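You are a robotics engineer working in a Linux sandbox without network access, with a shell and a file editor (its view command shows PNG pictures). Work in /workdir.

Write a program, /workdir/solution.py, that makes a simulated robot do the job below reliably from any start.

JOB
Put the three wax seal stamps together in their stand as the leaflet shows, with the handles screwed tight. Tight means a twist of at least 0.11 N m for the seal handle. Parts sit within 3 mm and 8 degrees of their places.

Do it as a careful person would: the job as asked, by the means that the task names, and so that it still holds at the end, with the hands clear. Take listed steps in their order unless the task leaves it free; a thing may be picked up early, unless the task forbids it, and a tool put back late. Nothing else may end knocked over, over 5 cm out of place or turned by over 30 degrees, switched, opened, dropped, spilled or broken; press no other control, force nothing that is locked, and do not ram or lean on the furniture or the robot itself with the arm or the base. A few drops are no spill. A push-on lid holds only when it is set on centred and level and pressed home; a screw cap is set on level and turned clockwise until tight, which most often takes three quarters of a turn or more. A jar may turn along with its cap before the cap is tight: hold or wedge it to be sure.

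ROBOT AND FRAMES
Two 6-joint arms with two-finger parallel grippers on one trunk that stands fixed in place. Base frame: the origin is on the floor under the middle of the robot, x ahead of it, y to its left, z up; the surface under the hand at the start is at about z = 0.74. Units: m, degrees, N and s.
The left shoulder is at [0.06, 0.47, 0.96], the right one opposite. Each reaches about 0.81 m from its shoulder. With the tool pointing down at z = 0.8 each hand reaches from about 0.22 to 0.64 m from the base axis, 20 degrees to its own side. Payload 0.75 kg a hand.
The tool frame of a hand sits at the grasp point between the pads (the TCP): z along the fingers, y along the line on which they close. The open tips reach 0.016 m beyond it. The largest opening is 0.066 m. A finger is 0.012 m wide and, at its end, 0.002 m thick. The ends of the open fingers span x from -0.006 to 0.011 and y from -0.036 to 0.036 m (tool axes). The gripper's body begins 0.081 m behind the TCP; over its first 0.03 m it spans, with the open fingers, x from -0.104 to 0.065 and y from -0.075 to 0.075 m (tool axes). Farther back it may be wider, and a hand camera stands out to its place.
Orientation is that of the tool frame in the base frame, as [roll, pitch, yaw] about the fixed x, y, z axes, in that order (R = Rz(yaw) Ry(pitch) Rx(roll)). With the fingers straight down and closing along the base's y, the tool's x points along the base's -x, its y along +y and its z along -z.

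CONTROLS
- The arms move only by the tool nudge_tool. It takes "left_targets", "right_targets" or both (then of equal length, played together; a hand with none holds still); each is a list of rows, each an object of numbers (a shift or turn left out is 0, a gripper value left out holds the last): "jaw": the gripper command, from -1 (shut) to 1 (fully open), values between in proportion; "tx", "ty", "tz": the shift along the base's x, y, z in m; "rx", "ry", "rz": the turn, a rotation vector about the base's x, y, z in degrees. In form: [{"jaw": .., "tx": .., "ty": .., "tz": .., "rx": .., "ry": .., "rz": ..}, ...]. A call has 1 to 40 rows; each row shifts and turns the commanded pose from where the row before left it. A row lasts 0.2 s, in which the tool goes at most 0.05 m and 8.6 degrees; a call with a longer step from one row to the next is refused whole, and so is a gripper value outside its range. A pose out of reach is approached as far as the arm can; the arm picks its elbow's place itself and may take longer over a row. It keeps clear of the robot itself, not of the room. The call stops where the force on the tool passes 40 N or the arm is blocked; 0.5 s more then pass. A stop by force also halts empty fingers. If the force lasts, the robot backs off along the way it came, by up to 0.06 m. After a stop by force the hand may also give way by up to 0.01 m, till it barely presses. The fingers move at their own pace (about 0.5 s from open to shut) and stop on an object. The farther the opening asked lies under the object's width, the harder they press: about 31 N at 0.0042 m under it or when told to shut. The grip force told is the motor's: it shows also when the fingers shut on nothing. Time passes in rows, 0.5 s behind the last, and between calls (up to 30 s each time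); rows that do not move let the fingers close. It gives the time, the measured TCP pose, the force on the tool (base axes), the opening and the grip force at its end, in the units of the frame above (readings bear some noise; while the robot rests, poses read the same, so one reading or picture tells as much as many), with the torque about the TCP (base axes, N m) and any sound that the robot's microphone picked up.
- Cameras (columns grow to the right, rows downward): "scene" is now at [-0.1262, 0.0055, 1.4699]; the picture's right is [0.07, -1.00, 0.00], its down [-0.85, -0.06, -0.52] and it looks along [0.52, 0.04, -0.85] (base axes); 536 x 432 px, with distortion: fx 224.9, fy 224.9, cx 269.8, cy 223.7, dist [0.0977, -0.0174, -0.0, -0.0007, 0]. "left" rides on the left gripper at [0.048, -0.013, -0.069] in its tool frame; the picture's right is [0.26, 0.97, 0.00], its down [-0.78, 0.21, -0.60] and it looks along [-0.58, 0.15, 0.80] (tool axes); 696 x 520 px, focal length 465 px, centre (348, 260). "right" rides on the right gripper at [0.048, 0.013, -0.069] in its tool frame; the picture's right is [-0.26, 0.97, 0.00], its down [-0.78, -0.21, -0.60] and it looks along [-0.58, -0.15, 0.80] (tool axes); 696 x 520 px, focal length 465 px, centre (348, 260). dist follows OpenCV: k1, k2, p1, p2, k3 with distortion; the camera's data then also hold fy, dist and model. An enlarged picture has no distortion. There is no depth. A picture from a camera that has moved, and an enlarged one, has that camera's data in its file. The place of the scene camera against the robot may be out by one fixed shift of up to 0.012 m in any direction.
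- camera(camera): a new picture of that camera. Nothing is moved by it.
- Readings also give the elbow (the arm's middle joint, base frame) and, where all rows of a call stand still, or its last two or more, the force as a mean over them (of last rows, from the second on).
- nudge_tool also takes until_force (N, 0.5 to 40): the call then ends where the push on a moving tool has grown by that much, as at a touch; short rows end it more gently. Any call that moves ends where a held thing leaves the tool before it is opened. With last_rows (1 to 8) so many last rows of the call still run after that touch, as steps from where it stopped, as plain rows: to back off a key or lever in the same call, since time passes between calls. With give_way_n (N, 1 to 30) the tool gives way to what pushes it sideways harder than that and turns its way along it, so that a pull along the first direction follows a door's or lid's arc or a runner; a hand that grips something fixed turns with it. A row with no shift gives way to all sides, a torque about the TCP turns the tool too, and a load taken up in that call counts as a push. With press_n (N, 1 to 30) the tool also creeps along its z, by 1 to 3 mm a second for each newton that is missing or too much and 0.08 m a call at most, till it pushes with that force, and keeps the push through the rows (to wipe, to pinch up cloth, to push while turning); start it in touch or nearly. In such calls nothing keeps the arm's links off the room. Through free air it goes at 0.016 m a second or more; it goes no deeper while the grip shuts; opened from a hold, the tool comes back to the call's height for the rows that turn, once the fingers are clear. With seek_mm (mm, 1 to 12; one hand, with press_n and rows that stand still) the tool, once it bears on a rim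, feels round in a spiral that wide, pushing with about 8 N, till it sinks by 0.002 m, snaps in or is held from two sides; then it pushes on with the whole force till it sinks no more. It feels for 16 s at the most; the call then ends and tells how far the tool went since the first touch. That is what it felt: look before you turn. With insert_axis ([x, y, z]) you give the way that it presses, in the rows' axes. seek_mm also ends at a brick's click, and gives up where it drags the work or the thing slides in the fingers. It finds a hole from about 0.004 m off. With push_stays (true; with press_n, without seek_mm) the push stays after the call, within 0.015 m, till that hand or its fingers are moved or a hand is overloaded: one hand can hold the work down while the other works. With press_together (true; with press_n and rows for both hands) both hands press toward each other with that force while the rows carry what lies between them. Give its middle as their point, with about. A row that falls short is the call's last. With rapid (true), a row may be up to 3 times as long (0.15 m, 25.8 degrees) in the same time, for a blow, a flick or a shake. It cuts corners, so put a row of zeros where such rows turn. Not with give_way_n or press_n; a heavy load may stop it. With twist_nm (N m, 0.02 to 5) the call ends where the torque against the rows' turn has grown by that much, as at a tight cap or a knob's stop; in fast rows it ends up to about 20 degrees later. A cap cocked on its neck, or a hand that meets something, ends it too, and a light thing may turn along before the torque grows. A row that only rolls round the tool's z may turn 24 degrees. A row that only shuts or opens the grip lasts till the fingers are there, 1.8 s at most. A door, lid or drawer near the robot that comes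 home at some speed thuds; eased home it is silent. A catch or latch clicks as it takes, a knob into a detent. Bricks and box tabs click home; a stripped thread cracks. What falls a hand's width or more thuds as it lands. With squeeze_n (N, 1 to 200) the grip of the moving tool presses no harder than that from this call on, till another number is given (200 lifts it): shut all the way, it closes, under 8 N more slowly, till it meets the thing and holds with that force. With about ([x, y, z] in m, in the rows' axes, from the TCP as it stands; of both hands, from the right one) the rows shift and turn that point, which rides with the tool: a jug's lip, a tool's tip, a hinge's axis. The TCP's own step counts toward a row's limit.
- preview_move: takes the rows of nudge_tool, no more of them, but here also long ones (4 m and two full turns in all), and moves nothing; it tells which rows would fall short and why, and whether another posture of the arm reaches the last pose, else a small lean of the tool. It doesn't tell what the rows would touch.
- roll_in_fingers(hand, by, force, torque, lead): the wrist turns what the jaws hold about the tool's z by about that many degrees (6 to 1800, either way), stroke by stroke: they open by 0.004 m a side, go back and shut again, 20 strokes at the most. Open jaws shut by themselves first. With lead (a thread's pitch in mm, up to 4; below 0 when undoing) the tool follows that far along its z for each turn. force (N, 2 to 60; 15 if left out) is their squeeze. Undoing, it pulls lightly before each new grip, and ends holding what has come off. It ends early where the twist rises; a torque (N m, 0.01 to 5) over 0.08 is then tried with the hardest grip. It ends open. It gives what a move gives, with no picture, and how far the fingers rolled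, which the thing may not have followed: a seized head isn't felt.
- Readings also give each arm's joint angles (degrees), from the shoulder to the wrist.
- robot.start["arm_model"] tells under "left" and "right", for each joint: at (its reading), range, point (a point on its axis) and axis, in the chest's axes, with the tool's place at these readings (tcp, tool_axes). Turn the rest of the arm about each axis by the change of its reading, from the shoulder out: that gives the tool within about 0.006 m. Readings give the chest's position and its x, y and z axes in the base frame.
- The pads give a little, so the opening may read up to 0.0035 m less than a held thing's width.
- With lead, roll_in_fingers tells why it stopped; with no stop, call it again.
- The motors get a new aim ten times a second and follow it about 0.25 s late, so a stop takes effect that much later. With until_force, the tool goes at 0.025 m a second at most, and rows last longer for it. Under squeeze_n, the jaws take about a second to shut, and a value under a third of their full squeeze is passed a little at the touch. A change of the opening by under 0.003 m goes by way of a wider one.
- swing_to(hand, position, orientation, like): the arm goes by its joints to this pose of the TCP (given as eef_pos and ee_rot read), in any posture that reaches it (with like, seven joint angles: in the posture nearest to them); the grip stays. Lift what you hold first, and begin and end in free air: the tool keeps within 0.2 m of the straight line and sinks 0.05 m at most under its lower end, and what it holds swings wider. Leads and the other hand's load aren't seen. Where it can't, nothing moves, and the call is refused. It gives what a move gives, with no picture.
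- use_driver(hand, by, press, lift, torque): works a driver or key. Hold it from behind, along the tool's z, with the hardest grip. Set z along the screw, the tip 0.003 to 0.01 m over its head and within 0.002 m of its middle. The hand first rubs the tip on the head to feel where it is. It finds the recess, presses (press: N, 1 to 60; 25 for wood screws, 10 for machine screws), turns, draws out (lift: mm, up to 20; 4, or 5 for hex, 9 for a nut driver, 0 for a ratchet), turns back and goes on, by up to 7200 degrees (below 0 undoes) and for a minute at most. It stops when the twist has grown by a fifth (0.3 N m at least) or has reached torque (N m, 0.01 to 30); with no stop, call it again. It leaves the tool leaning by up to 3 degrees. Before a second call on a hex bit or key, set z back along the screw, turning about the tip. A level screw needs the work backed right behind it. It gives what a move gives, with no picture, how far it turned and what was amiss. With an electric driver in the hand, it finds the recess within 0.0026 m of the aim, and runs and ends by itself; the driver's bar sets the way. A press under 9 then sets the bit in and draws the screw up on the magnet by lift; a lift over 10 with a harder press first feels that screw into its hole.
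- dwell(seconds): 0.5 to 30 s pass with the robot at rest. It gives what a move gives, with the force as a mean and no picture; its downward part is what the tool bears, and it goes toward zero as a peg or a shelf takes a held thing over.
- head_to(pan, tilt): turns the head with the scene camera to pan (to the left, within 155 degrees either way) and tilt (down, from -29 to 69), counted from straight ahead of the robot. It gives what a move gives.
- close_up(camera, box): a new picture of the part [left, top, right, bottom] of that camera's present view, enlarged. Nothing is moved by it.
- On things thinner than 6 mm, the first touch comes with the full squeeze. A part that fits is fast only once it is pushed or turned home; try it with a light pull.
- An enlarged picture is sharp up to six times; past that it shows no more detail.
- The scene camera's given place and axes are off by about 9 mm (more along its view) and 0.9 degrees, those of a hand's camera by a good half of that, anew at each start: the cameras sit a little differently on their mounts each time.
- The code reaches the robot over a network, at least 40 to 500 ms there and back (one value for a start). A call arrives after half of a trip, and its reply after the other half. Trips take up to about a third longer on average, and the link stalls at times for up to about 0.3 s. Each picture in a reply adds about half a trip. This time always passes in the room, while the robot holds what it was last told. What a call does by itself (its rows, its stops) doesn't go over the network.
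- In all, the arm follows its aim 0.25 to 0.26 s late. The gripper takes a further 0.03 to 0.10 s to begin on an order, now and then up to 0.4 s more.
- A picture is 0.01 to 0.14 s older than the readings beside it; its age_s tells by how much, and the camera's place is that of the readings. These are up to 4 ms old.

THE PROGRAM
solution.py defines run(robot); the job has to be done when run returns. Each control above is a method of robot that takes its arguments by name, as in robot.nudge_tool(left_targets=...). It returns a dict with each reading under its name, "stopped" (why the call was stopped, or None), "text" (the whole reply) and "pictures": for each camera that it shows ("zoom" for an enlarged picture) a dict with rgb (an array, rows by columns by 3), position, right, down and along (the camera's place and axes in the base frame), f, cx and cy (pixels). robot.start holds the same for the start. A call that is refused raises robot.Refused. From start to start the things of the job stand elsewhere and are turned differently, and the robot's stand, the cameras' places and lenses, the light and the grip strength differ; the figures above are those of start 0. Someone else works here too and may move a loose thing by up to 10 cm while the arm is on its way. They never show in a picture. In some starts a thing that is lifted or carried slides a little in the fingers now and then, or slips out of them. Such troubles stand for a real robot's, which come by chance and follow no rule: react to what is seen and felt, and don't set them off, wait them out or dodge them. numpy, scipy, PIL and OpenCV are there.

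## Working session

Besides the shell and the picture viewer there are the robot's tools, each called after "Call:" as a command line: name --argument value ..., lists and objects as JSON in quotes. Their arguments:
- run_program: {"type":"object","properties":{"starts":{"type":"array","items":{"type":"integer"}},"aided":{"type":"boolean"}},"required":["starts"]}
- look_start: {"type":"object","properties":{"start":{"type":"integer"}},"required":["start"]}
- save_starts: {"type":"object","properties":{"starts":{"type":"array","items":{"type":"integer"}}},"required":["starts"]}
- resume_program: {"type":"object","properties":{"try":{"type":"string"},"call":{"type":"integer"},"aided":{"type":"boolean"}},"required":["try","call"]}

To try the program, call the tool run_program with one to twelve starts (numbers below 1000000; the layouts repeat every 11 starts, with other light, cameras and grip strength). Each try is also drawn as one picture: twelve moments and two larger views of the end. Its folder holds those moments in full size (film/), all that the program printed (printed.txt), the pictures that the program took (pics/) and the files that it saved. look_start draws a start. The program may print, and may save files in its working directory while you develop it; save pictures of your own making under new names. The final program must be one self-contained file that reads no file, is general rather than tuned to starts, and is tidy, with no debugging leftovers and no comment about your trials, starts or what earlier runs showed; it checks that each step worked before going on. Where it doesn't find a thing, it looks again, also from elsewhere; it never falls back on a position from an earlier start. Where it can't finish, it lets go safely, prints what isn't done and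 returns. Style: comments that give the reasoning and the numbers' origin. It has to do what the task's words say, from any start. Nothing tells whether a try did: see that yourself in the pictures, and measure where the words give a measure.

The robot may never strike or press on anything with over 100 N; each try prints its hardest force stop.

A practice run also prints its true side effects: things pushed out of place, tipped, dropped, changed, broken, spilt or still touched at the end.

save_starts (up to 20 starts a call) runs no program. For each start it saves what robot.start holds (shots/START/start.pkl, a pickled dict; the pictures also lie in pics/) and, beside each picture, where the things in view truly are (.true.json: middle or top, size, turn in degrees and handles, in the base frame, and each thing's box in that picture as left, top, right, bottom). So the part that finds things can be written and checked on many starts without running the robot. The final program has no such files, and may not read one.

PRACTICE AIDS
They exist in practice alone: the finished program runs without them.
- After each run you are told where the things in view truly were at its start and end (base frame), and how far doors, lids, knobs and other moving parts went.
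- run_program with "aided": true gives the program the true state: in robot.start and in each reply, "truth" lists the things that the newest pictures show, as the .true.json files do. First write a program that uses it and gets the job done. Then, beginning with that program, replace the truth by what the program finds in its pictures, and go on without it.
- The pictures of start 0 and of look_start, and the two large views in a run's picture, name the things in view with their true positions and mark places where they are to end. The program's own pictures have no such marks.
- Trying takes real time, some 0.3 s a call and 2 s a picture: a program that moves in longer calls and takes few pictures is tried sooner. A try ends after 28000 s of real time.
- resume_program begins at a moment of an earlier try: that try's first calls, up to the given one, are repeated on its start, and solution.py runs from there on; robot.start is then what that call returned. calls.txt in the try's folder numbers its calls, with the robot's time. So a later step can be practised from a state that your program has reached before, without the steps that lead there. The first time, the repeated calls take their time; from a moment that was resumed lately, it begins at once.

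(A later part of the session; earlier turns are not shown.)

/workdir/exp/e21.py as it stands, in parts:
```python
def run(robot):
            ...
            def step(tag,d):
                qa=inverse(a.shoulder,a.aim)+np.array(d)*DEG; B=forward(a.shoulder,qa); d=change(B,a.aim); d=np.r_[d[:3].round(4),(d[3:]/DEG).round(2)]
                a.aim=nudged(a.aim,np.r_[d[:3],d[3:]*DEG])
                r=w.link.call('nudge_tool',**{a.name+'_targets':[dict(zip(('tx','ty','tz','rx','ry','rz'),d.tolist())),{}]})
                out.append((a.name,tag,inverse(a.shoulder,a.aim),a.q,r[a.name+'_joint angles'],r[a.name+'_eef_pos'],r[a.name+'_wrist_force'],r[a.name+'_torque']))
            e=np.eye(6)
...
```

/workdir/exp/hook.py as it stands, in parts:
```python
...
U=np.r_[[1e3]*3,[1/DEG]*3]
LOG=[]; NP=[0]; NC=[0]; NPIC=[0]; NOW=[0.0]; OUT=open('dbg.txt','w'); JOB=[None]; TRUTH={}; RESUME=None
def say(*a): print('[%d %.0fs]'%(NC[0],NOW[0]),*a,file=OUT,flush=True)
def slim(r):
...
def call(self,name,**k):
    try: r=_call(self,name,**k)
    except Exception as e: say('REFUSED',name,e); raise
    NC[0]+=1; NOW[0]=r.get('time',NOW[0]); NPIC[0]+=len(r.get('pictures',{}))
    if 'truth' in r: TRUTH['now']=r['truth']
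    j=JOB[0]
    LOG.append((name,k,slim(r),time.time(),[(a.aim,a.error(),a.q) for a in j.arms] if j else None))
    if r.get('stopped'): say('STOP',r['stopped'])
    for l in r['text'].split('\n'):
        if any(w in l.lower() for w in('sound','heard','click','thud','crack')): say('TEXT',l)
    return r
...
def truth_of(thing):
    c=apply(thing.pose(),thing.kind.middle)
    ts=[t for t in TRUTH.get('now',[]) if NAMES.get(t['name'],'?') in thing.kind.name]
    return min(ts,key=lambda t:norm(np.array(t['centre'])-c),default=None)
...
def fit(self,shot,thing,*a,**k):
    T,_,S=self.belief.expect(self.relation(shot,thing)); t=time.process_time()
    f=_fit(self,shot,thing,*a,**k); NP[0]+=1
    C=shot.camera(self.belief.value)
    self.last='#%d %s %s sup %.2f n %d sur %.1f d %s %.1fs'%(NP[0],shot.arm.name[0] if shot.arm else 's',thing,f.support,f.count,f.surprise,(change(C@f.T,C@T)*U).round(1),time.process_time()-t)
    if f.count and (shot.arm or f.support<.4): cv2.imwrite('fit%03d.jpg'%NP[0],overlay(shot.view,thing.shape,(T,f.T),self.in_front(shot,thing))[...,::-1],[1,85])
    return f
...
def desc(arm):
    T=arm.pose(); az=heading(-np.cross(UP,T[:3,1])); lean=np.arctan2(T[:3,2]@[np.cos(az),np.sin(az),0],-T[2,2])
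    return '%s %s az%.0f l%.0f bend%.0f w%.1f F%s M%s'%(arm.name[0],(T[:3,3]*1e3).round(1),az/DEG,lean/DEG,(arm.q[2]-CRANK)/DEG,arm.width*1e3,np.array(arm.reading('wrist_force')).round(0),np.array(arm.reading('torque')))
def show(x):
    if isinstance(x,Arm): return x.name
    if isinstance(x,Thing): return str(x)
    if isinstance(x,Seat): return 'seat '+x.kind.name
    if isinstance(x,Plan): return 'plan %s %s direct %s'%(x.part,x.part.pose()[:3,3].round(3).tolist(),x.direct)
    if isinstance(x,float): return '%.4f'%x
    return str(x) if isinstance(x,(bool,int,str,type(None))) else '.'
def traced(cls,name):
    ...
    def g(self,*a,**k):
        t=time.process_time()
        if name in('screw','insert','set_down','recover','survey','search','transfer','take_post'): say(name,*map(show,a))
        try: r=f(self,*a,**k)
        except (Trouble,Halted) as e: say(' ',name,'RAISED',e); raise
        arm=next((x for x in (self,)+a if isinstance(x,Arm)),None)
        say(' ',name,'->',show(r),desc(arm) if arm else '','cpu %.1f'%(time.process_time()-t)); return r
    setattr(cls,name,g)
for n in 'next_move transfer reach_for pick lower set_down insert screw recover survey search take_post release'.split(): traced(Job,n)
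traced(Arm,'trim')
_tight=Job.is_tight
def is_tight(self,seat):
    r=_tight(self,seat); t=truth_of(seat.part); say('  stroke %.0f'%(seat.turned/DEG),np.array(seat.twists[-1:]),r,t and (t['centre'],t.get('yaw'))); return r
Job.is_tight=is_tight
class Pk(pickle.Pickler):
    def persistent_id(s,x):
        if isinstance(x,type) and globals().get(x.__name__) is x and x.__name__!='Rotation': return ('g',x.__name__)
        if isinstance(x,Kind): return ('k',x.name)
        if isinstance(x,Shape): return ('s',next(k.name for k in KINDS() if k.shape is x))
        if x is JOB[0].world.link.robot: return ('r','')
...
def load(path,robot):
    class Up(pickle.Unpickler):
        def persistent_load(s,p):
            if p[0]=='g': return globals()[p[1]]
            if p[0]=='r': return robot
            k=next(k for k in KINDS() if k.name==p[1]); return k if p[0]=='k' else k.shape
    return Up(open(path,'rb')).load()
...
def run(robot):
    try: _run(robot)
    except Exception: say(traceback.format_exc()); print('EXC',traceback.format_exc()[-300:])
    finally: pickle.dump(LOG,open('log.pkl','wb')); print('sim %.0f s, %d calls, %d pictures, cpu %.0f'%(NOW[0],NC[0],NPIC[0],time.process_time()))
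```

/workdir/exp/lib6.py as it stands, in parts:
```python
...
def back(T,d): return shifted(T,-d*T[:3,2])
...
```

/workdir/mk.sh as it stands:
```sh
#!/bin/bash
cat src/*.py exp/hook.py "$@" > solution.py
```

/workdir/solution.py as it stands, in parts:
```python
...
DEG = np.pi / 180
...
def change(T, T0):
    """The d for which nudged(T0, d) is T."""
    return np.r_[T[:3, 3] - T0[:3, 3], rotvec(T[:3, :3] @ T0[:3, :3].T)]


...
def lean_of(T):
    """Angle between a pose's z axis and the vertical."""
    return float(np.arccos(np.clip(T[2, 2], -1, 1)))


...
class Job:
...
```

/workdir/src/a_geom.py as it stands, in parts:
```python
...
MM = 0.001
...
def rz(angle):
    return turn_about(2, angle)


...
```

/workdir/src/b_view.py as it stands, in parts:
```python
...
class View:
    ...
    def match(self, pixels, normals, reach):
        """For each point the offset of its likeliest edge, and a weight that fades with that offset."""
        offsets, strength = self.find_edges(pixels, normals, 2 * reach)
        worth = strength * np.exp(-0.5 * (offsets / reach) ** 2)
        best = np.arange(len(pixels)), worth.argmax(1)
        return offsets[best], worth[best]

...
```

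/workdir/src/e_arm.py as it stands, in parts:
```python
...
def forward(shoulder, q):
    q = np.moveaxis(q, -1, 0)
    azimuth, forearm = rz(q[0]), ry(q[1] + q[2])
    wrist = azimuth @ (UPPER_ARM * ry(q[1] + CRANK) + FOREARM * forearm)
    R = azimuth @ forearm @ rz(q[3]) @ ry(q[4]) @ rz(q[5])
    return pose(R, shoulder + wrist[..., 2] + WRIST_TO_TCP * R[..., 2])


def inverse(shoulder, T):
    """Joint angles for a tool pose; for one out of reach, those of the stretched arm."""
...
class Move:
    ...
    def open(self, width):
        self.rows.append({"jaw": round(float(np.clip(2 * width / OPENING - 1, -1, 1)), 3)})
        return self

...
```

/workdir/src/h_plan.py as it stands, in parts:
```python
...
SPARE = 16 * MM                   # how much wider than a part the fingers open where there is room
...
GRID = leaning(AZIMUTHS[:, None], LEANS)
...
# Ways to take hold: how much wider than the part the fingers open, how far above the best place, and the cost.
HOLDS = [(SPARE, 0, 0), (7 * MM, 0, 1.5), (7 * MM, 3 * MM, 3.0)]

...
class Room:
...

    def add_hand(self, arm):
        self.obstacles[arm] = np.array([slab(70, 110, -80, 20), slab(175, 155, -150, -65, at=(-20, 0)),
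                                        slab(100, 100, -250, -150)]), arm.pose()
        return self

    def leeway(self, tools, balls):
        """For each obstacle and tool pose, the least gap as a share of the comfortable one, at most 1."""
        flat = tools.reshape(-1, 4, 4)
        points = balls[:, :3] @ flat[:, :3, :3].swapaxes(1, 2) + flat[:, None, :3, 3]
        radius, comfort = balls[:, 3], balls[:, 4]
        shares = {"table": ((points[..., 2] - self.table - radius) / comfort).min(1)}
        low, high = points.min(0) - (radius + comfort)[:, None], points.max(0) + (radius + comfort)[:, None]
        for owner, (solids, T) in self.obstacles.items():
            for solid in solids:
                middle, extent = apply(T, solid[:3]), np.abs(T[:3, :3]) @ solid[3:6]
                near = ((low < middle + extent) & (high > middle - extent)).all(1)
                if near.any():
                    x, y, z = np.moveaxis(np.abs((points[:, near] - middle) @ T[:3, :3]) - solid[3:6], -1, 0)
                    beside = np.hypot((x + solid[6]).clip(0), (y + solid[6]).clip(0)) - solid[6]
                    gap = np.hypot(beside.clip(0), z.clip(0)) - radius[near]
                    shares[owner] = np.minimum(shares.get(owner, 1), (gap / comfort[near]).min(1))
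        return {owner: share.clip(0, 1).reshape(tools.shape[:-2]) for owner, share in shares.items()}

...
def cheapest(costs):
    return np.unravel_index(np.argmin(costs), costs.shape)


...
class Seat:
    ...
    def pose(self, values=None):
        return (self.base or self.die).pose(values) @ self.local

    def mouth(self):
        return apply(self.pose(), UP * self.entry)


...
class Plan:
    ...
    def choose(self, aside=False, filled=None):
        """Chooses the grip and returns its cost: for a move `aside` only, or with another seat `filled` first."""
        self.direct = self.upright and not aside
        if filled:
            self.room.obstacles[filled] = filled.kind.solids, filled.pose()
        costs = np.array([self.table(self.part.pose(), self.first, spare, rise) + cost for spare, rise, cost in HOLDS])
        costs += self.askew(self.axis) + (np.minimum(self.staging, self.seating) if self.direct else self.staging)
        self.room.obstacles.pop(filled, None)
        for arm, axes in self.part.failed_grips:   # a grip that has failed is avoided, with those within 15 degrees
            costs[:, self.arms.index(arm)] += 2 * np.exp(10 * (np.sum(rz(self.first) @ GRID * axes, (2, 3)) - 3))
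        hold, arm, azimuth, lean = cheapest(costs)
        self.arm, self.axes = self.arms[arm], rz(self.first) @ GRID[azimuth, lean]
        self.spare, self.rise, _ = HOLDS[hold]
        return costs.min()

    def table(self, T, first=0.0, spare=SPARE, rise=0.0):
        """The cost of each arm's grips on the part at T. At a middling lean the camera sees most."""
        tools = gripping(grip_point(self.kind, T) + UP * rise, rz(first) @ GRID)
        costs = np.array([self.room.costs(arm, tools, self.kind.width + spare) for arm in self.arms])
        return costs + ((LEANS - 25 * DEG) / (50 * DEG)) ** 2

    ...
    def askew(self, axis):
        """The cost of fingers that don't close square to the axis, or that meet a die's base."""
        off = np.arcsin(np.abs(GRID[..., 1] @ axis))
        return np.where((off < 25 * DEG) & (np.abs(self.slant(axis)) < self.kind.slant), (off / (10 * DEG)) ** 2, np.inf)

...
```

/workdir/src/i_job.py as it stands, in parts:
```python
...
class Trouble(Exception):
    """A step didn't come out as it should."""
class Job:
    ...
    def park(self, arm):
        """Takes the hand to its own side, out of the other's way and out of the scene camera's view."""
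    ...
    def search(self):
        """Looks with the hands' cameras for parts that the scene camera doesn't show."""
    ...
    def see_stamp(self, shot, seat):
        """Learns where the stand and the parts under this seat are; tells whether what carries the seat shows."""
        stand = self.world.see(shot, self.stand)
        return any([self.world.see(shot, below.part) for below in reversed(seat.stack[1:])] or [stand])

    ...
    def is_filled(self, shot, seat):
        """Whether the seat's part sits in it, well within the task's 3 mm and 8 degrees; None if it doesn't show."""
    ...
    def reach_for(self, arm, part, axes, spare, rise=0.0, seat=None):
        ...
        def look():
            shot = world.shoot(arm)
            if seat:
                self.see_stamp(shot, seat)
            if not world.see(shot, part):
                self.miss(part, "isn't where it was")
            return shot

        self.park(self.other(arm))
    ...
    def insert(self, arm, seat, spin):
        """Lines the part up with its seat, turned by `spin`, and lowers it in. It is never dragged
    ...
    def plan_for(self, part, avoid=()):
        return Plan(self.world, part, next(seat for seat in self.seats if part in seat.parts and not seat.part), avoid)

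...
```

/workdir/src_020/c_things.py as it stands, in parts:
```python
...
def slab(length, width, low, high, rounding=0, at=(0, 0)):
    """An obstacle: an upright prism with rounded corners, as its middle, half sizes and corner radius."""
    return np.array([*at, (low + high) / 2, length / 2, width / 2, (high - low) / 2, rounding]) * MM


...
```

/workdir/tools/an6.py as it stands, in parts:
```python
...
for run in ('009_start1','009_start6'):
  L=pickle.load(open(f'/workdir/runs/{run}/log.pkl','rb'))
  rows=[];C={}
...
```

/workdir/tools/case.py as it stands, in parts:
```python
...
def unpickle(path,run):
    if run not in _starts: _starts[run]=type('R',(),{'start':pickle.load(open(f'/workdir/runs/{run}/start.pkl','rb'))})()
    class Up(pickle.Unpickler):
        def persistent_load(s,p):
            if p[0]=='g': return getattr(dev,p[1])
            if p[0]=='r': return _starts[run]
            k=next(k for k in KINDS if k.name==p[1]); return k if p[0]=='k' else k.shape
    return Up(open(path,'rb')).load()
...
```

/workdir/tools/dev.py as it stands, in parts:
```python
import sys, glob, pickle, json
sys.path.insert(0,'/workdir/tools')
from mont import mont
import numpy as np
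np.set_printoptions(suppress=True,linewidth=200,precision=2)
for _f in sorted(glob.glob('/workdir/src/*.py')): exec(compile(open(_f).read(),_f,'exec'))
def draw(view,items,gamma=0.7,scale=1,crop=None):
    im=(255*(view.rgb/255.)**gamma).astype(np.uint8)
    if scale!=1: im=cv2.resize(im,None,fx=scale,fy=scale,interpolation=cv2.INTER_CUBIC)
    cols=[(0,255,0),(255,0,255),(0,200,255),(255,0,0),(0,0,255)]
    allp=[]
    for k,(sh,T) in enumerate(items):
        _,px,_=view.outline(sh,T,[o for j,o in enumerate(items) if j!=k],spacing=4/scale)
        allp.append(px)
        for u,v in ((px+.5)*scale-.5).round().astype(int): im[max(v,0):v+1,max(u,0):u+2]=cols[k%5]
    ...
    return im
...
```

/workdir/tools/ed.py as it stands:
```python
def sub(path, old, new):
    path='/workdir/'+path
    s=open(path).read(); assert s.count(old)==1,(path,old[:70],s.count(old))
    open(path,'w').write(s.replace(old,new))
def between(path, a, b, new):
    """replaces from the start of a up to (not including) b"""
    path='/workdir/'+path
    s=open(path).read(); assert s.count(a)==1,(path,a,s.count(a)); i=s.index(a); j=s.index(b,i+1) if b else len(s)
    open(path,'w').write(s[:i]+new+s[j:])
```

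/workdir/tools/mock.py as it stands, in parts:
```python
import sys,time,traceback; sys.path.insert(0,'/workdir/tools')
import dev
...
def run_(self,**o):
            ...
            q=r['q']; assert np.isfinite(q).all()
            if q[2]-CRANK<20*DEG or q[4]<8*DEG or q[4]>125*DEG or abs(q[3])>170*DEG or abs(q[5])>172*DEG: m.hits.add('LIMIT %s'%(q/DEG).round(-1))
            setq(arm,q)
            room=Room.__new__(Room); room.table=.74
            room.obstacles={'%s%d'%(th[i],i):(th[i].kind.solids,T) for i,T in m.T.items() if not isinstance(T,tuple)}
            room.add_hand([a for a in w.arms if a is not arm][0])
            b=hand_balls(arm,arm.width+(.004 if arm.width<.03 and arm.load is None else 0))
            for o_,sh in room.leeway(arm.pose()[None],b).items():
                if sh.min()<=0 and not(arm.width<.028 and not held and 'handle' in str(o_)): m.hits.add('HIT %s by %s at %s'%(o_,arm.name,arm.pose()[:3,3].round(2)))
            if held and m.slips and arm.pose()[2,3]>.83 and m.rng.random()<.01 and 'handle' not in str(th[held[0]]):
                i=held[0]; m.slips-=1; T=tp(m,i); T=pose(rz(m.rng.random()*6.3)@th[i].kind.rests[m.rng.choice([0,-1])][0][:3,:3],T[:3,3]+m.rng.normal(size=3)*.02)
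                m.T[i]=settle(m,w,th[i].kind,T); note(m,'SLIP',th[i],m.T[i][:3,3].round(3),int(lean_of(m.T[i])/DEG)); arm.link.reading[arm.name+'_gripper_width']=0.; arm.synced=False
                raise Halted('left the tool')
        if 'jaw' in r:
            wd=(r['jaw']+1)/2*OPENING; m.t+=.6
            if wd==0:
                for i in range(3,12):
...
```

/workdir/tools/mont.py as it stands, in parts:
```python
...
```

```bash
cd /workdir && python3 - <<'EOF'
import sys; sys.path.insert(0,'/workdir/tools')
from ed import *
H='src/h_plan.py'
sub(H,"HOLDS = [(SPARE, 0, 0), (7 * MM, 0, 1.5), (7 * MM, 3 * MM, 3.0)]","HOLDS = [(SPARE, 0, 0), (7 * MM, 0, 1.5), (7 * MM, 2.5 * MM, 2.5), (7 * MM, 5 * MM, 4.0)]")
between(H,'        costs = np.array([self.table(self.part.pose(), self.first, spare','    def table','''        later = self.askew(self.axis) + (np.minimum(self.staging, self.seating) if self.direct else self.staging)
        for arm, axes in self.part.failed_grips:   # a grip that has failed is avoided, with those within 15 degrees
            later[self.arms.index(arm)] += 2 * np.exp(10 * (np.sum(rz(self.first) @ GRID * axes, (2, 3)) - 3))
        best = np.inf
        for spare, rise, cost in HOLDS:
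            if cost + later.min() < best:
                costs = self.table(self.part.pose(), self.first, spare, rise) + cost + later
                arm, azimuth, lean = cheapest(costs)
                if costs.min() < best:
                    best, self.arm, self.axes = costs.min(), self.arms[arm], rz(self.first) @ GRID[azimuth, lean]
                    self.spare, self.rise = spare, rise
        self.room.obstacles.pop(filled, None)
        return best

''')
sub('tools/mock.py',"m.hits.add('HIT %s by %s at %s'%(o_,arm.name,arm.pose()[:3,3].round(2)))","m.hits.add('HIT %s by %s in %s'%(getattr(o_,'name',o_),arm.name,[f.name for f in traceback.extract_stack()[-6:-2]]))")
EOF
V=1 python3 tools/mock.py 22 2>&1 | cut -c1-200;  python3 tools/mock.py 30 2>&1 | cut -c1-400; ls runs/020_start9/state*; grep -n "out of reach" runs/020_start9/dbg.txt | head -3
```

```text
L0 seed 0 ok picks 11 sim 988 pics 97 cpu 15 []
    [0.2] pick square die [ 0.46 -0.08] t0 l az-58 l35 b43 -> [0.54 0.08] t0 l az-22 l35 b67
    [12.2] pick collar [ 0.6  -0.01] t0 r az15 l45 b32 -> [0.31 0.14] t0 r az97 l45 b54
    [0.9] pick oblong die [0.5 0.2] t0 l az-97 l40 b74 -> [ 0.54 -0.04] t0 l az-38 l40 b41
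    [1.0] pick hexagonal die [0.27 0.26] t0 l az-117 l25 b125 -> [0.54 0.02] t0 l az-38 l25 b39
    [0.5] pick collar [0.31 0.14] t0 l az-90 l15 b104 -> [0.54 0.08] t0 l az-45 l15 b41
    [1.2] pick collar [ 0.48 -0.23] t0 r az2 l20 b91 -> [ 0.54 -0.04] t0 r az45 l20 b36
    [1.6] pick collar [0.35 0.05] t0 l az-23 l25 b88 -> [0.54 0.02] t0 l az-45 l25 b39
    [0.7] pick teal handle [0.58 0.22] t0 l az4 l35 b77 -> [0.54 0.02] t0 l az-90 l35 b29
       screw teal handle 18 strokes l az0 l40 b39
    [3.1] pick red handle [ 0.53 -0.25] t0 r az20 l20 b84 -> [0.31 0.  ] t0 r az52 l20 b79
    [0.1] pick red handle [0.31 0.  ] t0 l az-83 l25 b83 -> [0.54 0.08] t0 l az-98 l25 b32
       screw red handle 14 strokes l az22 l35 b37
    [0.8] pick yellow handle [ 0.31 -0.1 ] t0 r az98 l30 b103 -> [ 0.54 -0.04] t0 r az-8 l30 b29
       screw yellow handle 16 strokes r az90 l40 b41
L8 seed 0 ok picks 11 sim 1035 pics 101 cpu 18 ["HIT right by left in ['pick', 'reach_for', 'park', 'travel']"]
runs/020_start9/state0030.pkl
runs/020_start9/state0052.pkl
runs/020_start9/state0075.pkl
runs/020_start9/state0098.pkl
runs/020_start9/state0120.pkl
runs/020_start9/state0140.pkl
runs/020_start9/state0144.pkl
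runs/020_start9/state0154.pkl
runs/020_start9/state0161.pkl
runs/020_start9/state0208.pkl
runs/020_start9/state0218.pkl
runs/020_start9/state0234.pkl
runs/020_start9/state0244.pkl
runs/020_start9/state0278.pkl
163:[144 265s]   next_move RAISED the collar is out of reach
175:[154 278s]   next_move RAISED the collar is out of reach
244:[208 364s]   next_move RAISED the collar is out of reach
```

```bash
cd /workdir && python3 - <<'EOF'
import sys; sys.path.insert(0,'/workdir/tools')
from ed import *
H='src/h_plan.py'
between(H,'    def add_hand','    def leeway','''    def add_hand(self, arm):
        """Adds the other hand, with the room that it needs to draw back."""
        self.obstacles[arm] = np.array([slab(70, 110, -80, 20), slab(175, 155, -195, -65, at=(-20, 0)),
                                        slab(100, 100, -295, -150)]), arm.pose()
        return self

''')
sub('src/i_job.py','''        self.see_stamp(shot, seat)
        if not self.is_filled(shot, seat):
            raise Trouble(f"the {part} doesn't show square in its seat")
''','''        self.see_stamp(shot, seat)
        self.park(helper)
        if not self.is_filled(shot, seat):
            raise Trouble(f"the {part} doesn't show square in its seat")
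''')
EOF
cat > tools/p4.py <<'EOF'
from case import *
job=unpickle('/workdir/runs/020_start9/state0140.pkl','020_start9'); w=job.world
for s in job.seats: s.stack=[s]+(s.below.stack if s.below else []); s.die=s.stack[-1]
for part in w.collars:
  if part.loose:
    print(part.pose()[:3,3]*1e3,part.pose()[:3,2],w.table)
    p=job.plan_for(part); print(p.choose(),p.spare,p.rise,np.isfinite(p.staging).sum(),np.isfinite(p.table(part.pose(),p.first)+p.askew(p.axis)).sum(),p.from_lying.min() if p.lying else '')
EOF
cd tools; python3 p4.py; cd ..; (python3 tools/mock.py 30 25 23 24 > /tmp/m1.txt 2>&1 &  python3 tools/mock.py 26 27 28 29 32 > /tmp/m2.txt 2>&1; wait; cat /tmp/m1.txt /tmp/m2.txt | cut -c1-300)
```

```text
[618.74 285.74 743.44] [ 1.   -0.01  0.  ] 0.7368768224245128
13.299354702632082 0.016 0 2052 20 10.341660129009272
L8 seed 0 ok picks 11 sim 1059 pics 101 cpu 22 []
L3 seed 0 ok picks 14 sim 1162 pics 113 cpu 28 []
L1 seed 0 ok picks 10 sim 967 pics 93 cpu 14 []
L2 seed 0 ok picks 11 sim 988 pics 97 cpu 27 []
L4 seed 0 ok picks 11 sim 1016 pics 97 cpu 17 []
L5 seed 0 ok picks 12 sim 1028 pics 101 cpu 17 []
L6 seed 0 ok picks 10 sim 978 pics 93 cpu 20 []
L7 seed 0 ok picks 9 sim 925 pics 89 cpu 19 []
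L10 seed 0 ok picks 13 sim 1062 pics 105 cpu 24 []
```

```bash
cd /workdir && python3 - <<'EOF'
import sys; sys.path.insert(0,'/workdir/tools')
from ed import *
K='exp/hook.py'
sub(K,"""'next_move transfer reach_for pick lower set_down insert screw recover survey search take_post release'""","""'next_move transfer reach_for pick lower set_down lay_down insert screw recover inspect is_filled survey search take_post withdraw'""")
sub(K,"if name in('screw','insert','set_down','recover','survey','search','transfer','take_post')","if name in('screw','insert','set_down','lay_down','recover','inspect','survey','search','transfer')")
sub(K,"""        say(' ',name,'->',show(r),desc(arm) if arm else '','cpu %.1f'%(time.process_time()-t)); return r""",
"""        extra=''
        if name in('trim','sink','lower') and arm.load and SEAT[0] and SEAT[0].base:
            extra='foot %s it %d'%(((arm.load.pose()[:3,3]-SEAT[0].mouth())*1e3).round(2),NC[0]-n0); tr=truth_of(arm.load); extra+=' truth %s'%(tr and (tr['centre'],tr.get('tilt')),)
        if name=='is_filled': extra='%s off %s'%(a[1].part,(change(a[1].part.local,a[1].local)*U).round(1))
        say(' ',name,'->',show(r),desc(arm) if arm else '',extra,'cpu %.1f'%(time.process_time()-t)); return r""")
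sub(K,"""        t=time.process_time()
        if name in('screw'""","""        t=time.process_time(); n0=NC[0]
        if name=='insert': SEAT[0]=a[1]
        if name=='recover':
            NT[0]+=1
            if NT[0]>CAP: raise Enough()
        if name in('screw'""")
sub(K,"traced(Arm,'trim')","traced(Arm,'trim'); traced(Arm,'sink')")
sub(K,"RESUME=None\n","RESUME=None; SEAT=[None]; NT=[0]; CAP=4\nclass Enough(Exception): pass\n")
sub(K,"    if 'truth' in r:","    if NOW[0]>1800: raise Enough()\n    if 'truth' in r:")
sub(K,"    if r.get('stopped'): say('STOP',r['stopped'])","    if r.get('stopped'): say('STOP',r['stopped'])\n    for x in r:\n        if 'out of reach' in x: say('REACH',r[x])")
between(K,'def is_tight','class Pk','''def is_tight(seat,tw):
    r=_tight(seat,tw); t=truth_of(seat.part); a=next(a for a in JOB[0].arms if not a.parked)
    op=next((l[2][a.name+'_torque'][2] for l in LOG[::-1] if l[0]=='nudge_tool' and len(l[1].get(a.name+'_targets',()))==1),0)
    say('  stroke %.0f'%(seat.turned/DEG),np.array(tw[-1:]),'open %.2f'%op,r,t and (t['centre'],t.get('yaw'))); return r
Job.is_tight=staticmethod(is_tight)
''')
sub(K,"    except Exception: say(traceback","    except Enough: print('ENOUGH')\n    except Exception: say(traceback")
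sub(K,"'plan %s %s direct %s'%(x.part,x.part.pose()[:3,3].round(3).tolist(),x.direct)","'plan %s %s t%.0f direct %s hold %.0f %.1f'%(x.part,x.part.pose()[:3,3].round(3).tolist(),lean_of(x.part.pose())/DEG,x.direct,x.spare*1e3,x.rise*1e3)")
sub(K,"    if f.count and (shot.arm or f.support<.4)","    if f.count and (shot.arm or f.support<.4) and (thing is not self.stand or f.support<.5 or f.surprise>12)")
EOF
./mk.sh && python3 -c "
import importlib.util,os
os.chdir('/tmp')
s=importlib.util.spec_from_file_location('x','/workdir/solution.py'); m=importlib.util.module_from_spec(s); s.loader.exec_module(m); print('ok')"
```

```text
ok
```

Call:
run_program --starts '[1,2,9,3]' --aided true

```text
start 1: the program ran to its end; ended at 1294 s after 589 calls; force stops 0; side effects: none; picture: runs/024_start1/film.png
truly, at the start (base frame, m): square seal die middle [0.374, -0.067, 0.761], turned -110.0 degrees; seal collar middle [0.667, 0.317, 0.746], turned -123.0 degrees; hexagonal seal die middle [0.602, 0.198, 0.77], turned 109.0 degrees; seal collar middle [0.478, 0.22, 0.755], turned 77.0 degrees; oblong seal die middle [0.365, 0.316, 0.761], turned 23.0 degrees; seal collar middle [0.622, -0.273, 0.746], turned 40.0 degrees; seal handle middle [0.598, -0.212, 0.785], turned -34.0 degrees; seal handle middle [0.373, 0.188, 0.776], turned -17.0 degrees; seal handle middle [0.52, -0.136, 0.785], turned 78.0 degrees; seal stand middle [0.54, 0.02, 0.76], turned -90.0 degrees; seal project board middle [0.515, 0.02, 0.748], turned -90.0 degrees
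truly, at the end (base frame, m): square seal die middle [0.54, 0.079, 0.786], turned -93.0 degrees; oblong seal die middle [0.539, -0.041, 0.786], turned -92.0 degrees; seal handle middle [0.54, 0.079, 0.835], turned 36.0 degrees; seal handle middle [0.54, 0.019, 0.835], turned -58.0 degrees; seal handle middle [0.539, -0.041, 0.835], turned 71.0 degrees
Trouble: the collar isn't where it was.
All three stamps stand assembled and tight.
sim 1291 s, 589 calls, 133 pictures, cpu 92

start 2: the program ran to its end; ended at 1460 s after 732 calls; force stops 0; side effects: none; picture: runs/024_start2/film.png
truly, at the start (base frame, m): square seal die middle [0.549, -0.187, 0.77], turned -33.0 degrees; seal collar middle [0.384, 0.237, 0.746], turned 91.0 degrees; hexagonal seal die middle [0.58, 0.274, 0.77], turned 142.0 degrees; seal collar middle [0.481, -0.114, 0.755], turned -114.0 degrees; oblong seal die middle [0.345, 0.102, 0.761], turned 65.0 degrees; seal collar middle [0.439, -0.243, 0.755], turned 130.0 degrees; seal handle middle [0.378, -0.062, 0.753], turned 84.0 degrees; seal handle middle [0.315, 0.266, 0.776], turned 136.0 degrees; seal handle middle [0.452, 0.16, 0.785], turned 116.0 degrees; seal project board middle [0.515, 0.02, 0.748], turned -90.0 degrees; seal stand middle [0.54, 0.02, 0.76], turned -90.0 degrees
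truly, at the end (base frame, m): square seal die middle [0.54, 0.079, 0.786], turned -93.0 degrees; hexagonal seal die middle [0.54, 0.019, 0.786], turned 145.0 degrees; oblong seal die middle [0.539, -0.041, 0.786], turned 88.0 degrees; seal collar middle [0.539, 0.019, 0.792], turned 88.0 degrees; seal handle middle [0.54, 0.079, 0.835], turned 9.0 degrees; seal handle middle [0.54, 0.019, 0.835], turned -156.0 degrees; seal handle middle [0.539, -0.041, 0.835], turned 83.0 degrees
All three stamps stand assembled and tight.
sim 1454 s, 732 calls, 170 pictures, cpu 126

start 9: the program ran to its end; ended at 1126 s after 523 calls; force stops 0; side effects: none; picture: runs/024_start9/film.png
truly, at the start (base frame, m): square seal die middle [0.422, 0.182, 0.77], turned 87.0 degrees; seal collar middle [0.626, 0.276, 0.748], turned -92.0 degrees; hexagonal seal die middle [0.57, -0.204, 0.77], turned -84.0 degrees; seal collar middle [0.519, 0.284, 0.755], turned -56.0 degrees; oblong seal die middle [0.498, 0.226, 0.77], turned -77.0 degrees; seal collar middle [0.641, -0.131, 0.746], turned 112.0 degrees; seal handle middle [0.336, 0.004, 0.776], turned 31.0 degrees; seal handle middle [0.365, 0.231, 0.776], turned -146.0 degrees; seal handle middle [0.367, -0.19, 0.776], turned -23.0 degrees; seal project board middle [0.515, 0.02, 0.748], turned -90.0 degrees; seal stand middle [0.54, 0.02, 0.76], turned -90.0 degrees
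truly, at the end (base frame, m): square seal die middle [0.541, 0.08, 0.786], turned 87.0 degrees; hexagonal seal die middle [0.54, 0.02, 0.786], turned -95.0 degrees; seal collar middle [0.54, 0.081, 0.792], turned -61.0 degrees; oblong seal die middle [0.54, -0.04, 0.786], turned -92.0 degrees; seal handle middle [0.541, 0.08, 0.835], turned 36.0 degrees; seal handle middle [0.54, 0.02, 0.835], turned 149.0 degrees; seal handle middle [0.54, -0.04, 0.835], turned -63.0 degrees
All three stamps stand assembled and tight.
sim 1125 s, 523 calls, 116 pictures, cpu 88

start 3: the program ran to its end; ended at 1647 s after 697 calls; force stops 0; side effects: none; picture: runs/024_start3/film.png
truly, at the start (base frame, m): square seal die middle [0.62, -0.265, 0.77], turned 174.0 degrees; seal collar middle [0.661, 0.12, 0.755], turned 162.0 degrees; hexagonal seal die middle [0.565, -0.248, 0.77], turned 43.0 degrees; seal collar middle [0.447, 0.098, 0.748], turned 89.0 degrees; oblong seal die middle [0.488, 0.232, 0.77], turned -146.0 degrees; seal collar middle [0.479, 0.038, 0.755], turned 15.0 degrees; seal handle middle [0.695, -0.19, 0.755], turned 95.0 degrees; seal handle middle [0.548, 0.269, 0.776], turned -19.0 degrees; seal handle middle [0.383, 0.001, 0.776], turned 29.0 degrees; seal project board middle [0.565, -0.03, 0.748], turned -90.0 degrees; seal stand middle [0.59, -0.03, 0.76], turned -90.0 degrees
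truly, at the end (base frame, m): square seal die middle [0.591, 0.031, 0.786], turned 177.0 degrees; hexagonal seal die middle [0.59, -0.029, 0.786], turned 85.0 degrees; oblong seal die middle [0.59, -0.09, 0.786], turned 88.0 degrees; seal handle middle [0.591, 0.031, 0.835], turned -22.0 degrees; seal handle middle [0.59, -0.029, 0.835], turned -131.0 degrees; seal handle middle [0.59, -0.09, 0.835], turned 52.0 degrees
Trouble: the square die isn't where it was.
All three stamps stand assembled and tight.
sim 1641 s, 697 calls, 159 pictures, cpu 111
```

View /workdir/runs/024_start3/film.png

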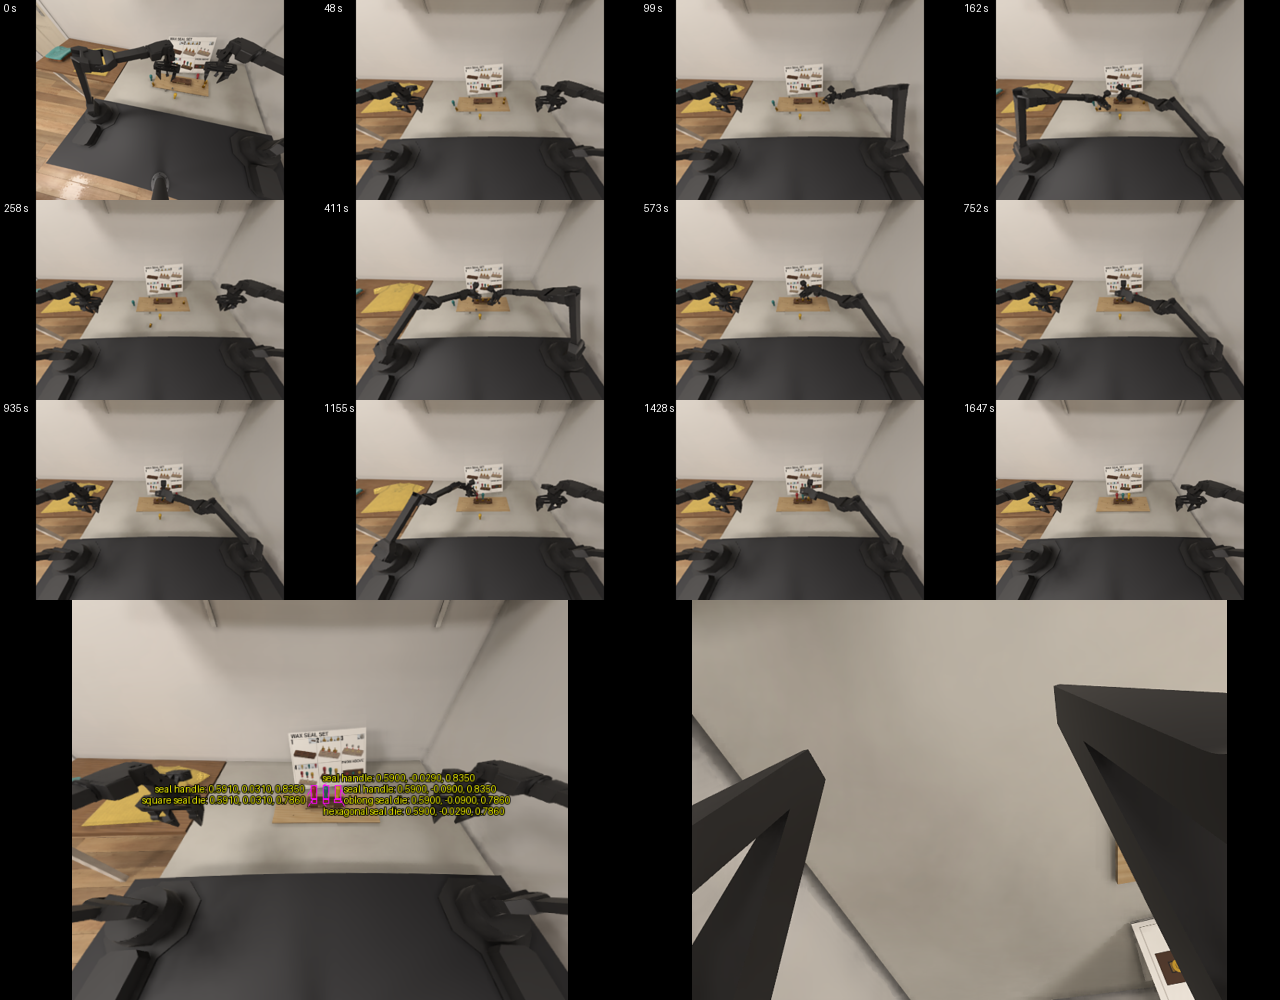

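```bash
cd /workdir; for s in 1 2 9 3; do echo "== $s"; grep -E "trim ->|sink ->|is_filled ->|insert (left|right)" runs/024_start$s/dbg.txt | grep -v "is_filled.*handle" | sed -E 's/ [lr] \[[^]]*\] az.*M\[[^]]*\]//; s/cpu.*//; s/^\[[0-9]+ [0-9]+s\]//; s/-> None//' | awk '/insert/{printf "\n%s",$0; next}{printf " |%s",$0}' | sed -E 's/ +/ /g; s/truth \(\[[^]]*\], ([0-9.]+|None)\)/t\1/g' | cut -c1-420; echo; done
```

```text
== 1

 insert left seat square die . | trim foot [ 0.44 -0.76 4.69] it 6 t0 | sink foot [ 0.34 1.15 -7.02] it 5 t0 | is_filled -> True square die off [ 0. -0.1 -0. -0. 0.2 -0.5] 
 insert left seat oblong die . | trim foot [ 0.72 -0.62 4.62] it 6 t0 | sink foot [ 0.15 1.56 -2.56] it 4 t0 | trim foot [ 0.45 -0.52 4.76] it 2 t0 | sink foot [ 0.22 1.26 -2.61] it 4 t1 | trim foot [ 1.44 -1.65 6.21] it 3 t1 | sink foot [ 0.24 0.89 -5.25] it 4 t1 | is_filled -> True oblong die off [-0.3 -0. -0.1 0. -0.2 0.1] 
 insert left seat hexagonal die . | trim foot [-0.36 -0.45 6.06] it 7 t2 | sink foot [-1.12 -0.82 -1.23] it 4 t2 | trim foot [ 0.86 -0.68 6.69] it 4 t2 | sink foot [ 0.32 0.47 -2.45] it 4 t2 | trim foot [ 2.25 -2.06 8.62] it 3 t3 | sink foot [ 0.53 0.96 -6.87] it 5 t2 | is_filled -> True hexagonal die off [-0.1 -0.2 -0. 0.2 0.2 -1.5] 
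 insert left seat collar . | trim foot [ 1.1 -0.38 5.22] it 4 t0 | sink foot [-1.92 2.35 -5.01] it 2 t4 | is_filled -> True collar off [-0.1 0. 0. -0. 0. -0. ] | is_filled -> True oblong die off [-0.4 0. -0. -0.1 -0.2 -0.4] 
 insert right seat collar . | trim foot [1.27 0.29 7.1 ] it 7 t1 | sink foot [-0.53 -1.51 -5.63] it 3 t1 | is_filled -> True collar off [ 0.1 -0.1 0. 0. 0.1 -0. ] 
 insert left seat collar . | trim foot [ 1.04 -0.72 5.24] it 2 t0 | sink foot [-0.96 1. -5.85] it 3 t1 | is_filled -> True collar off [-0.3 0. -0. 0. -0.1 0. ] 
 insert left seat teal handle . | trim foot [-0.4 -1.58 2.37] it 7 t0 | sink foot [ 0.15 -0.37 -0.62] it 3 t1 | trim foot [ 0.44 -0.42 4.79] it 5 t1 | sink foot [-0.33 1.7 -3.61] it 4 t1 
 insert left seat red handle . | trim foot [ 0.58 -0.41 4.48] it 5 t0 | sink foot [-0.31 1.32 -3.82] it 5 t0 
 insert right seat yellow handle . | trim foot [-0.52 0.12 1.47] it 7 t1 | sink foot [ 1.08 0.8 -3.33] it 4 t1 

== 2

 insert right seat square die . | trim foot [ 0.18 -0.1 6.4 ] it 7 t1 | sink foot [-2.24 -1.26 -1.42] it 3 t1 | trim foot [ 1.55 -0.43 5.93] it 7 t0 | sink foot [-0.59 -1.56 -5.92] it 3 t1 | is_filled -> True square die off [ 0.1 0.2 -0. 0.1 -0.1 -0.1] 
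 insert right seat oblong die . | trim foot [0.35 0.64 3.04] it 4 t1 | sink foot [ 0.47 -0.25 -3.05] it 3 t1 | trim foot [0.74 0.49 8.08] it 6 t0 | sink foot [-0.84 -1.3 -1.52] it 4 t1 | trim foot [ 2.17 2.04 10.9 ] it 6 t0 | sink foot [-0. -0.07 -1.69] it 4 t2 | trim foot [ 0.45 -0.95 4.75] it 4 t1 | sink foot [ 0.06 -1.26 -2.15] it 4 t3 | trim foot [-0.05 1.32 7.41] it 6 t1 | sink foot [-1.84 0.2 -0.98] it 3 t2 | t
 insert left seat hexagonal die . | trim foot [ 0.84 -0.33 6.18] it 4 t3 | sink foot [-0.55 -0.5 -1.16] it 3 t3 | trim foot [ 0.58 -0.57 3.97] it 5 t1 | sink foot [ 0.09 0.2 -2.26] it 3 t0 | trim foot [ 1.61 -1.25 6.49] it 3 t1 | sink foot [ 0.15 1.44 -5.33] it 4 t1 | is_filled -> True hexagonal die off [-0.2 -0.1 -0.1 -0. -0.2 1.1] 
 insert left seat collar . | trim foot [ 1. -0.83 6.06] it 2 t1 | sink foot [-1.13 0.98 -4.34] it 4 t0 | is_filled -> True collar off [-0.1 0.2 0. -0. 0. -0. ] 
 insert right seat collar . | trim foot [0.38 0.64 4.8 ] it 3 t1 | sink foot [-0.13 -1.87 -5.77] it 3 t1 | is_filled -> True collar off [ 0. -0.2 0. 0. 0. 0. ] 
 insert right seat collar . | trim foot [ 0.44 -0.36 4.64] it 7 t1 | sink foot [-1.62 -1.17 -4.9 ] it 3 t0 | is_filled -> True collar off [-0.3 -0.4 -0. 0.1 -0. 0. ] 
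 insert left seat teal handle . | trim foot [ 1.04 -2.27 4.09] it 7 t1 | sink foot [ 1.1 -0.45 -3.78] it 6 t0 
 insert left seat red handle . | trim foot [ 0.09 -0.67 3.49] it 5 t0 | sink foot [ 0.05 0.46 -3.03] it 4 t0 
 insert right seat yellow handle . | trim foot [0.51 0.7 5.28] it 6 t1 | sink foot [-0.84 0.67 -0.64] it 4 t2 | trim foot [-0.31 1.53 8.11] it 7 t1 | sink foot [-1.16 0.8 -0.41] it 4 t1 | trim foot [0.4 2.46 9.17] it 7 t1 | sink foot [-0.94 1.16 -0.36] it 4 t1 | trim foot [ 0.39 -1.17 6.64] it 3 t1 | sink foot [ 0.5 -0.69 -0.38] it 4 t1 | trim foot [-0.35 0.38 7.62] it 5 t1 | sink foot [-2.05 1.06 -0.29] it 4 t1 | tr

== 9

 insert left seat square die . | trim foot [ 0.49 -0.66 2.74] it 4 t1 | sink foot [-0.27 0.61 -6.2 ] it 3 t0 | is_filled -> True square die off [-0.1 0. -0. -0.1 0.2 -0.7] 
 insert left seat oblong die . | trim foot [ 0.11 -0.63 3.76] it 7 t1 | sink foot [-1.16 0.34 -5.08] it 4 t1 | is_filled -> True oblong die off [-0.1 -0.3 -0. 0. -0.5 0.2] 
 insert right seat hexagonal die . | trim foot [1.14 0.66 5.23] it 3 t1 | sink foot [-0.42 -0.22 -5.49] it 4 t1 | is_filled -> True hexagonal die off [ 0.1 0.2 -0. 0.1 -0.1 -0.5] 
 insert left seat collar . | trim foot [ 1.06 -0.35 5.32] it 5 t1 | sink foot [-1.29 0.89 -4.85] it 3 t0 | is_filled -> True collar off [-0.3 0.4 0. -0.1 0. -0. ] 
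 insert right seat collar . | trim foot [1.08 1.3 6.75] it 4 t1 | sink foot [-1.55 -0.95 -5.44] it 3 t0 | is_filled -> True collar off [-0.3 -0.3 0. 0. 0. 0. ] 
 insert left seat collar . | trim foot [ 0.96 -0.81 5.34] it 1 t1 | sink foot [-1.58 1.53 -4.67] it 3 t0 | is_filled -> True collar off [-0. 0.2 0. -0. 0. -0. ] 
 insert left seat teal handle . | trim foot [ 0.37 -0.55 4.37] it 1 t1 | sink foot [-0.41 -1.42 -0.14] it 3 t1 | trim foot [ 0.96 -0.85 8.87] it 4 t0 | sink foot [ 1.26 0.33 -2.83] it 4 t1 
 insert left seat red handle . | trim foot [ 0.51 -0.26 2.9 ] it 1 t0 | sink foot [-0.05 0.54 -2.77] it 4 t0 
 insert right seat yellow handle . | trim foot [0.44 0.25 6.21] it 6 t1 | sink foot [-1.56 -0.49 -2.67] it 4 t1 

== 3

 insert right seat square die . | trim foot [0.09 1.76 7.02] it 7 t1 | sink foot [-1.59 -0.32 -1.97] it 3 t1 | trim foot [1.47 0.97 8.72] it 3 t1 | sink foot [-1.39 0.14 -2.42] it 4 t0 | trim foot [1.06 1.79 5.08] it 2 t1 | sink foot [-0.16 1.26 -2.02] it 4 t0 | trim foot [-0.76 -0.22 3.15] it 7 t0 | sink foot [-1.86 -0.98 -1.76] it 3 t0 | trim foot [-0.66 1.22 4.63] it 3 t1 | sink foot [-1.68 -0.16 -4.69] it 4 t1 | 
 insert right seat oblong die . | trim foot [ 1.04 -0.29 4.31] it 7 t2 | sink foot [-1.01 -0.78 -5.27] it 4 t2 | is_filled -> True oblong die off [-0.6 -0.2 -0. 0.1 -0.3 0.7] 
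 insert right seat hexagonal die . | trim foot [0.77 0.55 1.99] it 2 t0 | sink foot [-0.92 -0.17 -6.43] it 3 t1 | is_filled -> True hexagonal die off [ 0.1 0.3 -0. -0.1 -0. -1.2] 
 insert left seat collar . | trim foot [ 1.03 -0.42 4.29] it 5 t0 | sink foot [-1.78 1.06 -6.7 ] it 3 t1 | is_filled -> True collar off [-0.4 0.4 0. -0.1 -0. -0. ] 
 insert right seat collar . | trim foot [0.49 0.63 4.5 ] it 5 t0 | sink foot [-0.69 0.24 -6.18] it 3 t0 | is_filled -> True collar off [ 0.1 0.2 -0. -0. -0. 0. ] 
 insert right seat collar . | trim foot [0.3 0.21 3.96] it 4 t0 | sink foot [-1.75 -0.09 -5.75] it 3 t1 | is_filled -> True collar off [-0.3 -0.1 -0. 0. -0. 0. ] 
 insert left seat teal handle . | trim foot [ 0.46 -0.09 3.11] it 3 t1 | sink foot [ 1.55 -0.26 0.68] it 3 t1 | trim foot [ 0.46 -0.48 4.87] it 1 t0 | sink foot [ 0.69 -0.7 0.82] it 3 t0 | trim foot [ 1.71 -0.2 5.86] it 7 t0 | sink foot [ 1.33 -0.72 1.19] it 4 t0 | trim foot [-0.45 0.38 5.58] it 5 t0 | sink foot [-2.11 -0.57 -1.95] it 4 t0 
 insert left seat red handle . | trim foot [ 0.61 -0.46 4.71] it 2 t1 | sink foot [-0.73 -0.49 -3.08] it 3 t0 
 insert right seat yellow handle . | trim foot [0.35 0.29 2.85] it 3 t1 | sink foot [-1.41 0.9 -3.03] it 4 t1 
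```

```bash
cd /workdir && cat > tools/tr3.py <<'EOF'
import sys,re,pickle; sys.path.insert(0,'/workdir/tools')
from dev import *
run=sys.argv[1]; L=pickle.load(open(f'/workdir/runs/{run}/log.pkl','rb')); lines=open(f'/workdir/runs/{run}/dbg.txt').read().split('\n')
tr=[(int(re.match(r'\[(\d+)',l)[1]),int(re.search(r' it (\d+)',l)[1]),l.split('None ')[1][0],'trim' in l) for l in lines if re.search(r'(trim|sink) ->',l)]
for k in map(int,sys.argv[2:]):
    (n,it,a,_),(m,_,_,_)=tr[2*k],tr[2*k+1]; i='lr'.index(a); sh=np.array([.06,.47*(1-2*i),.96]); nm=['left','right'][i]
    print('--',k,a); q0=L[n-it-1][4][i][2]; T0=forward(sh,q0); print((q0/DEG).round(1))
    for c in range(n-it-1,m):
        aim,err,q=L[c][4][i]; qa=inverse(sh,aim); T=forward(sh,q)
        print('T' if c<n else 'S','aim',((qa-q0)/DEG).round(2),'q',((q-q0)/DEG).round(2),'tcp',((T-T0)[:3,3]*1e3).round(1),'F',L[c][2][nm+'_wrist_force'])
EOF
python3 tools/tr3.py 024_start2 0 3 9
```

```text
-- 0 r
[ 51.2  62.6  46.4 -22.5  24.3  33.3]Traceback (most recent call last):
  File "/workdir/tools/tr3.py", line 10, in <module>
    print('T' if c<n else 'S','aim',((qa-q0)/DEG).round(2),'q',((q-q0)/DEG).round(2),'tcp',((T-T0)[:3,3]*1e3).round(1),'F',L[c][2][nm+'_wrist_force'])
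                                                                                                                           ~~~~~~~^^^^^^^^^^^^^^^^^^^
KeyError: 'right_wrist_force'
```

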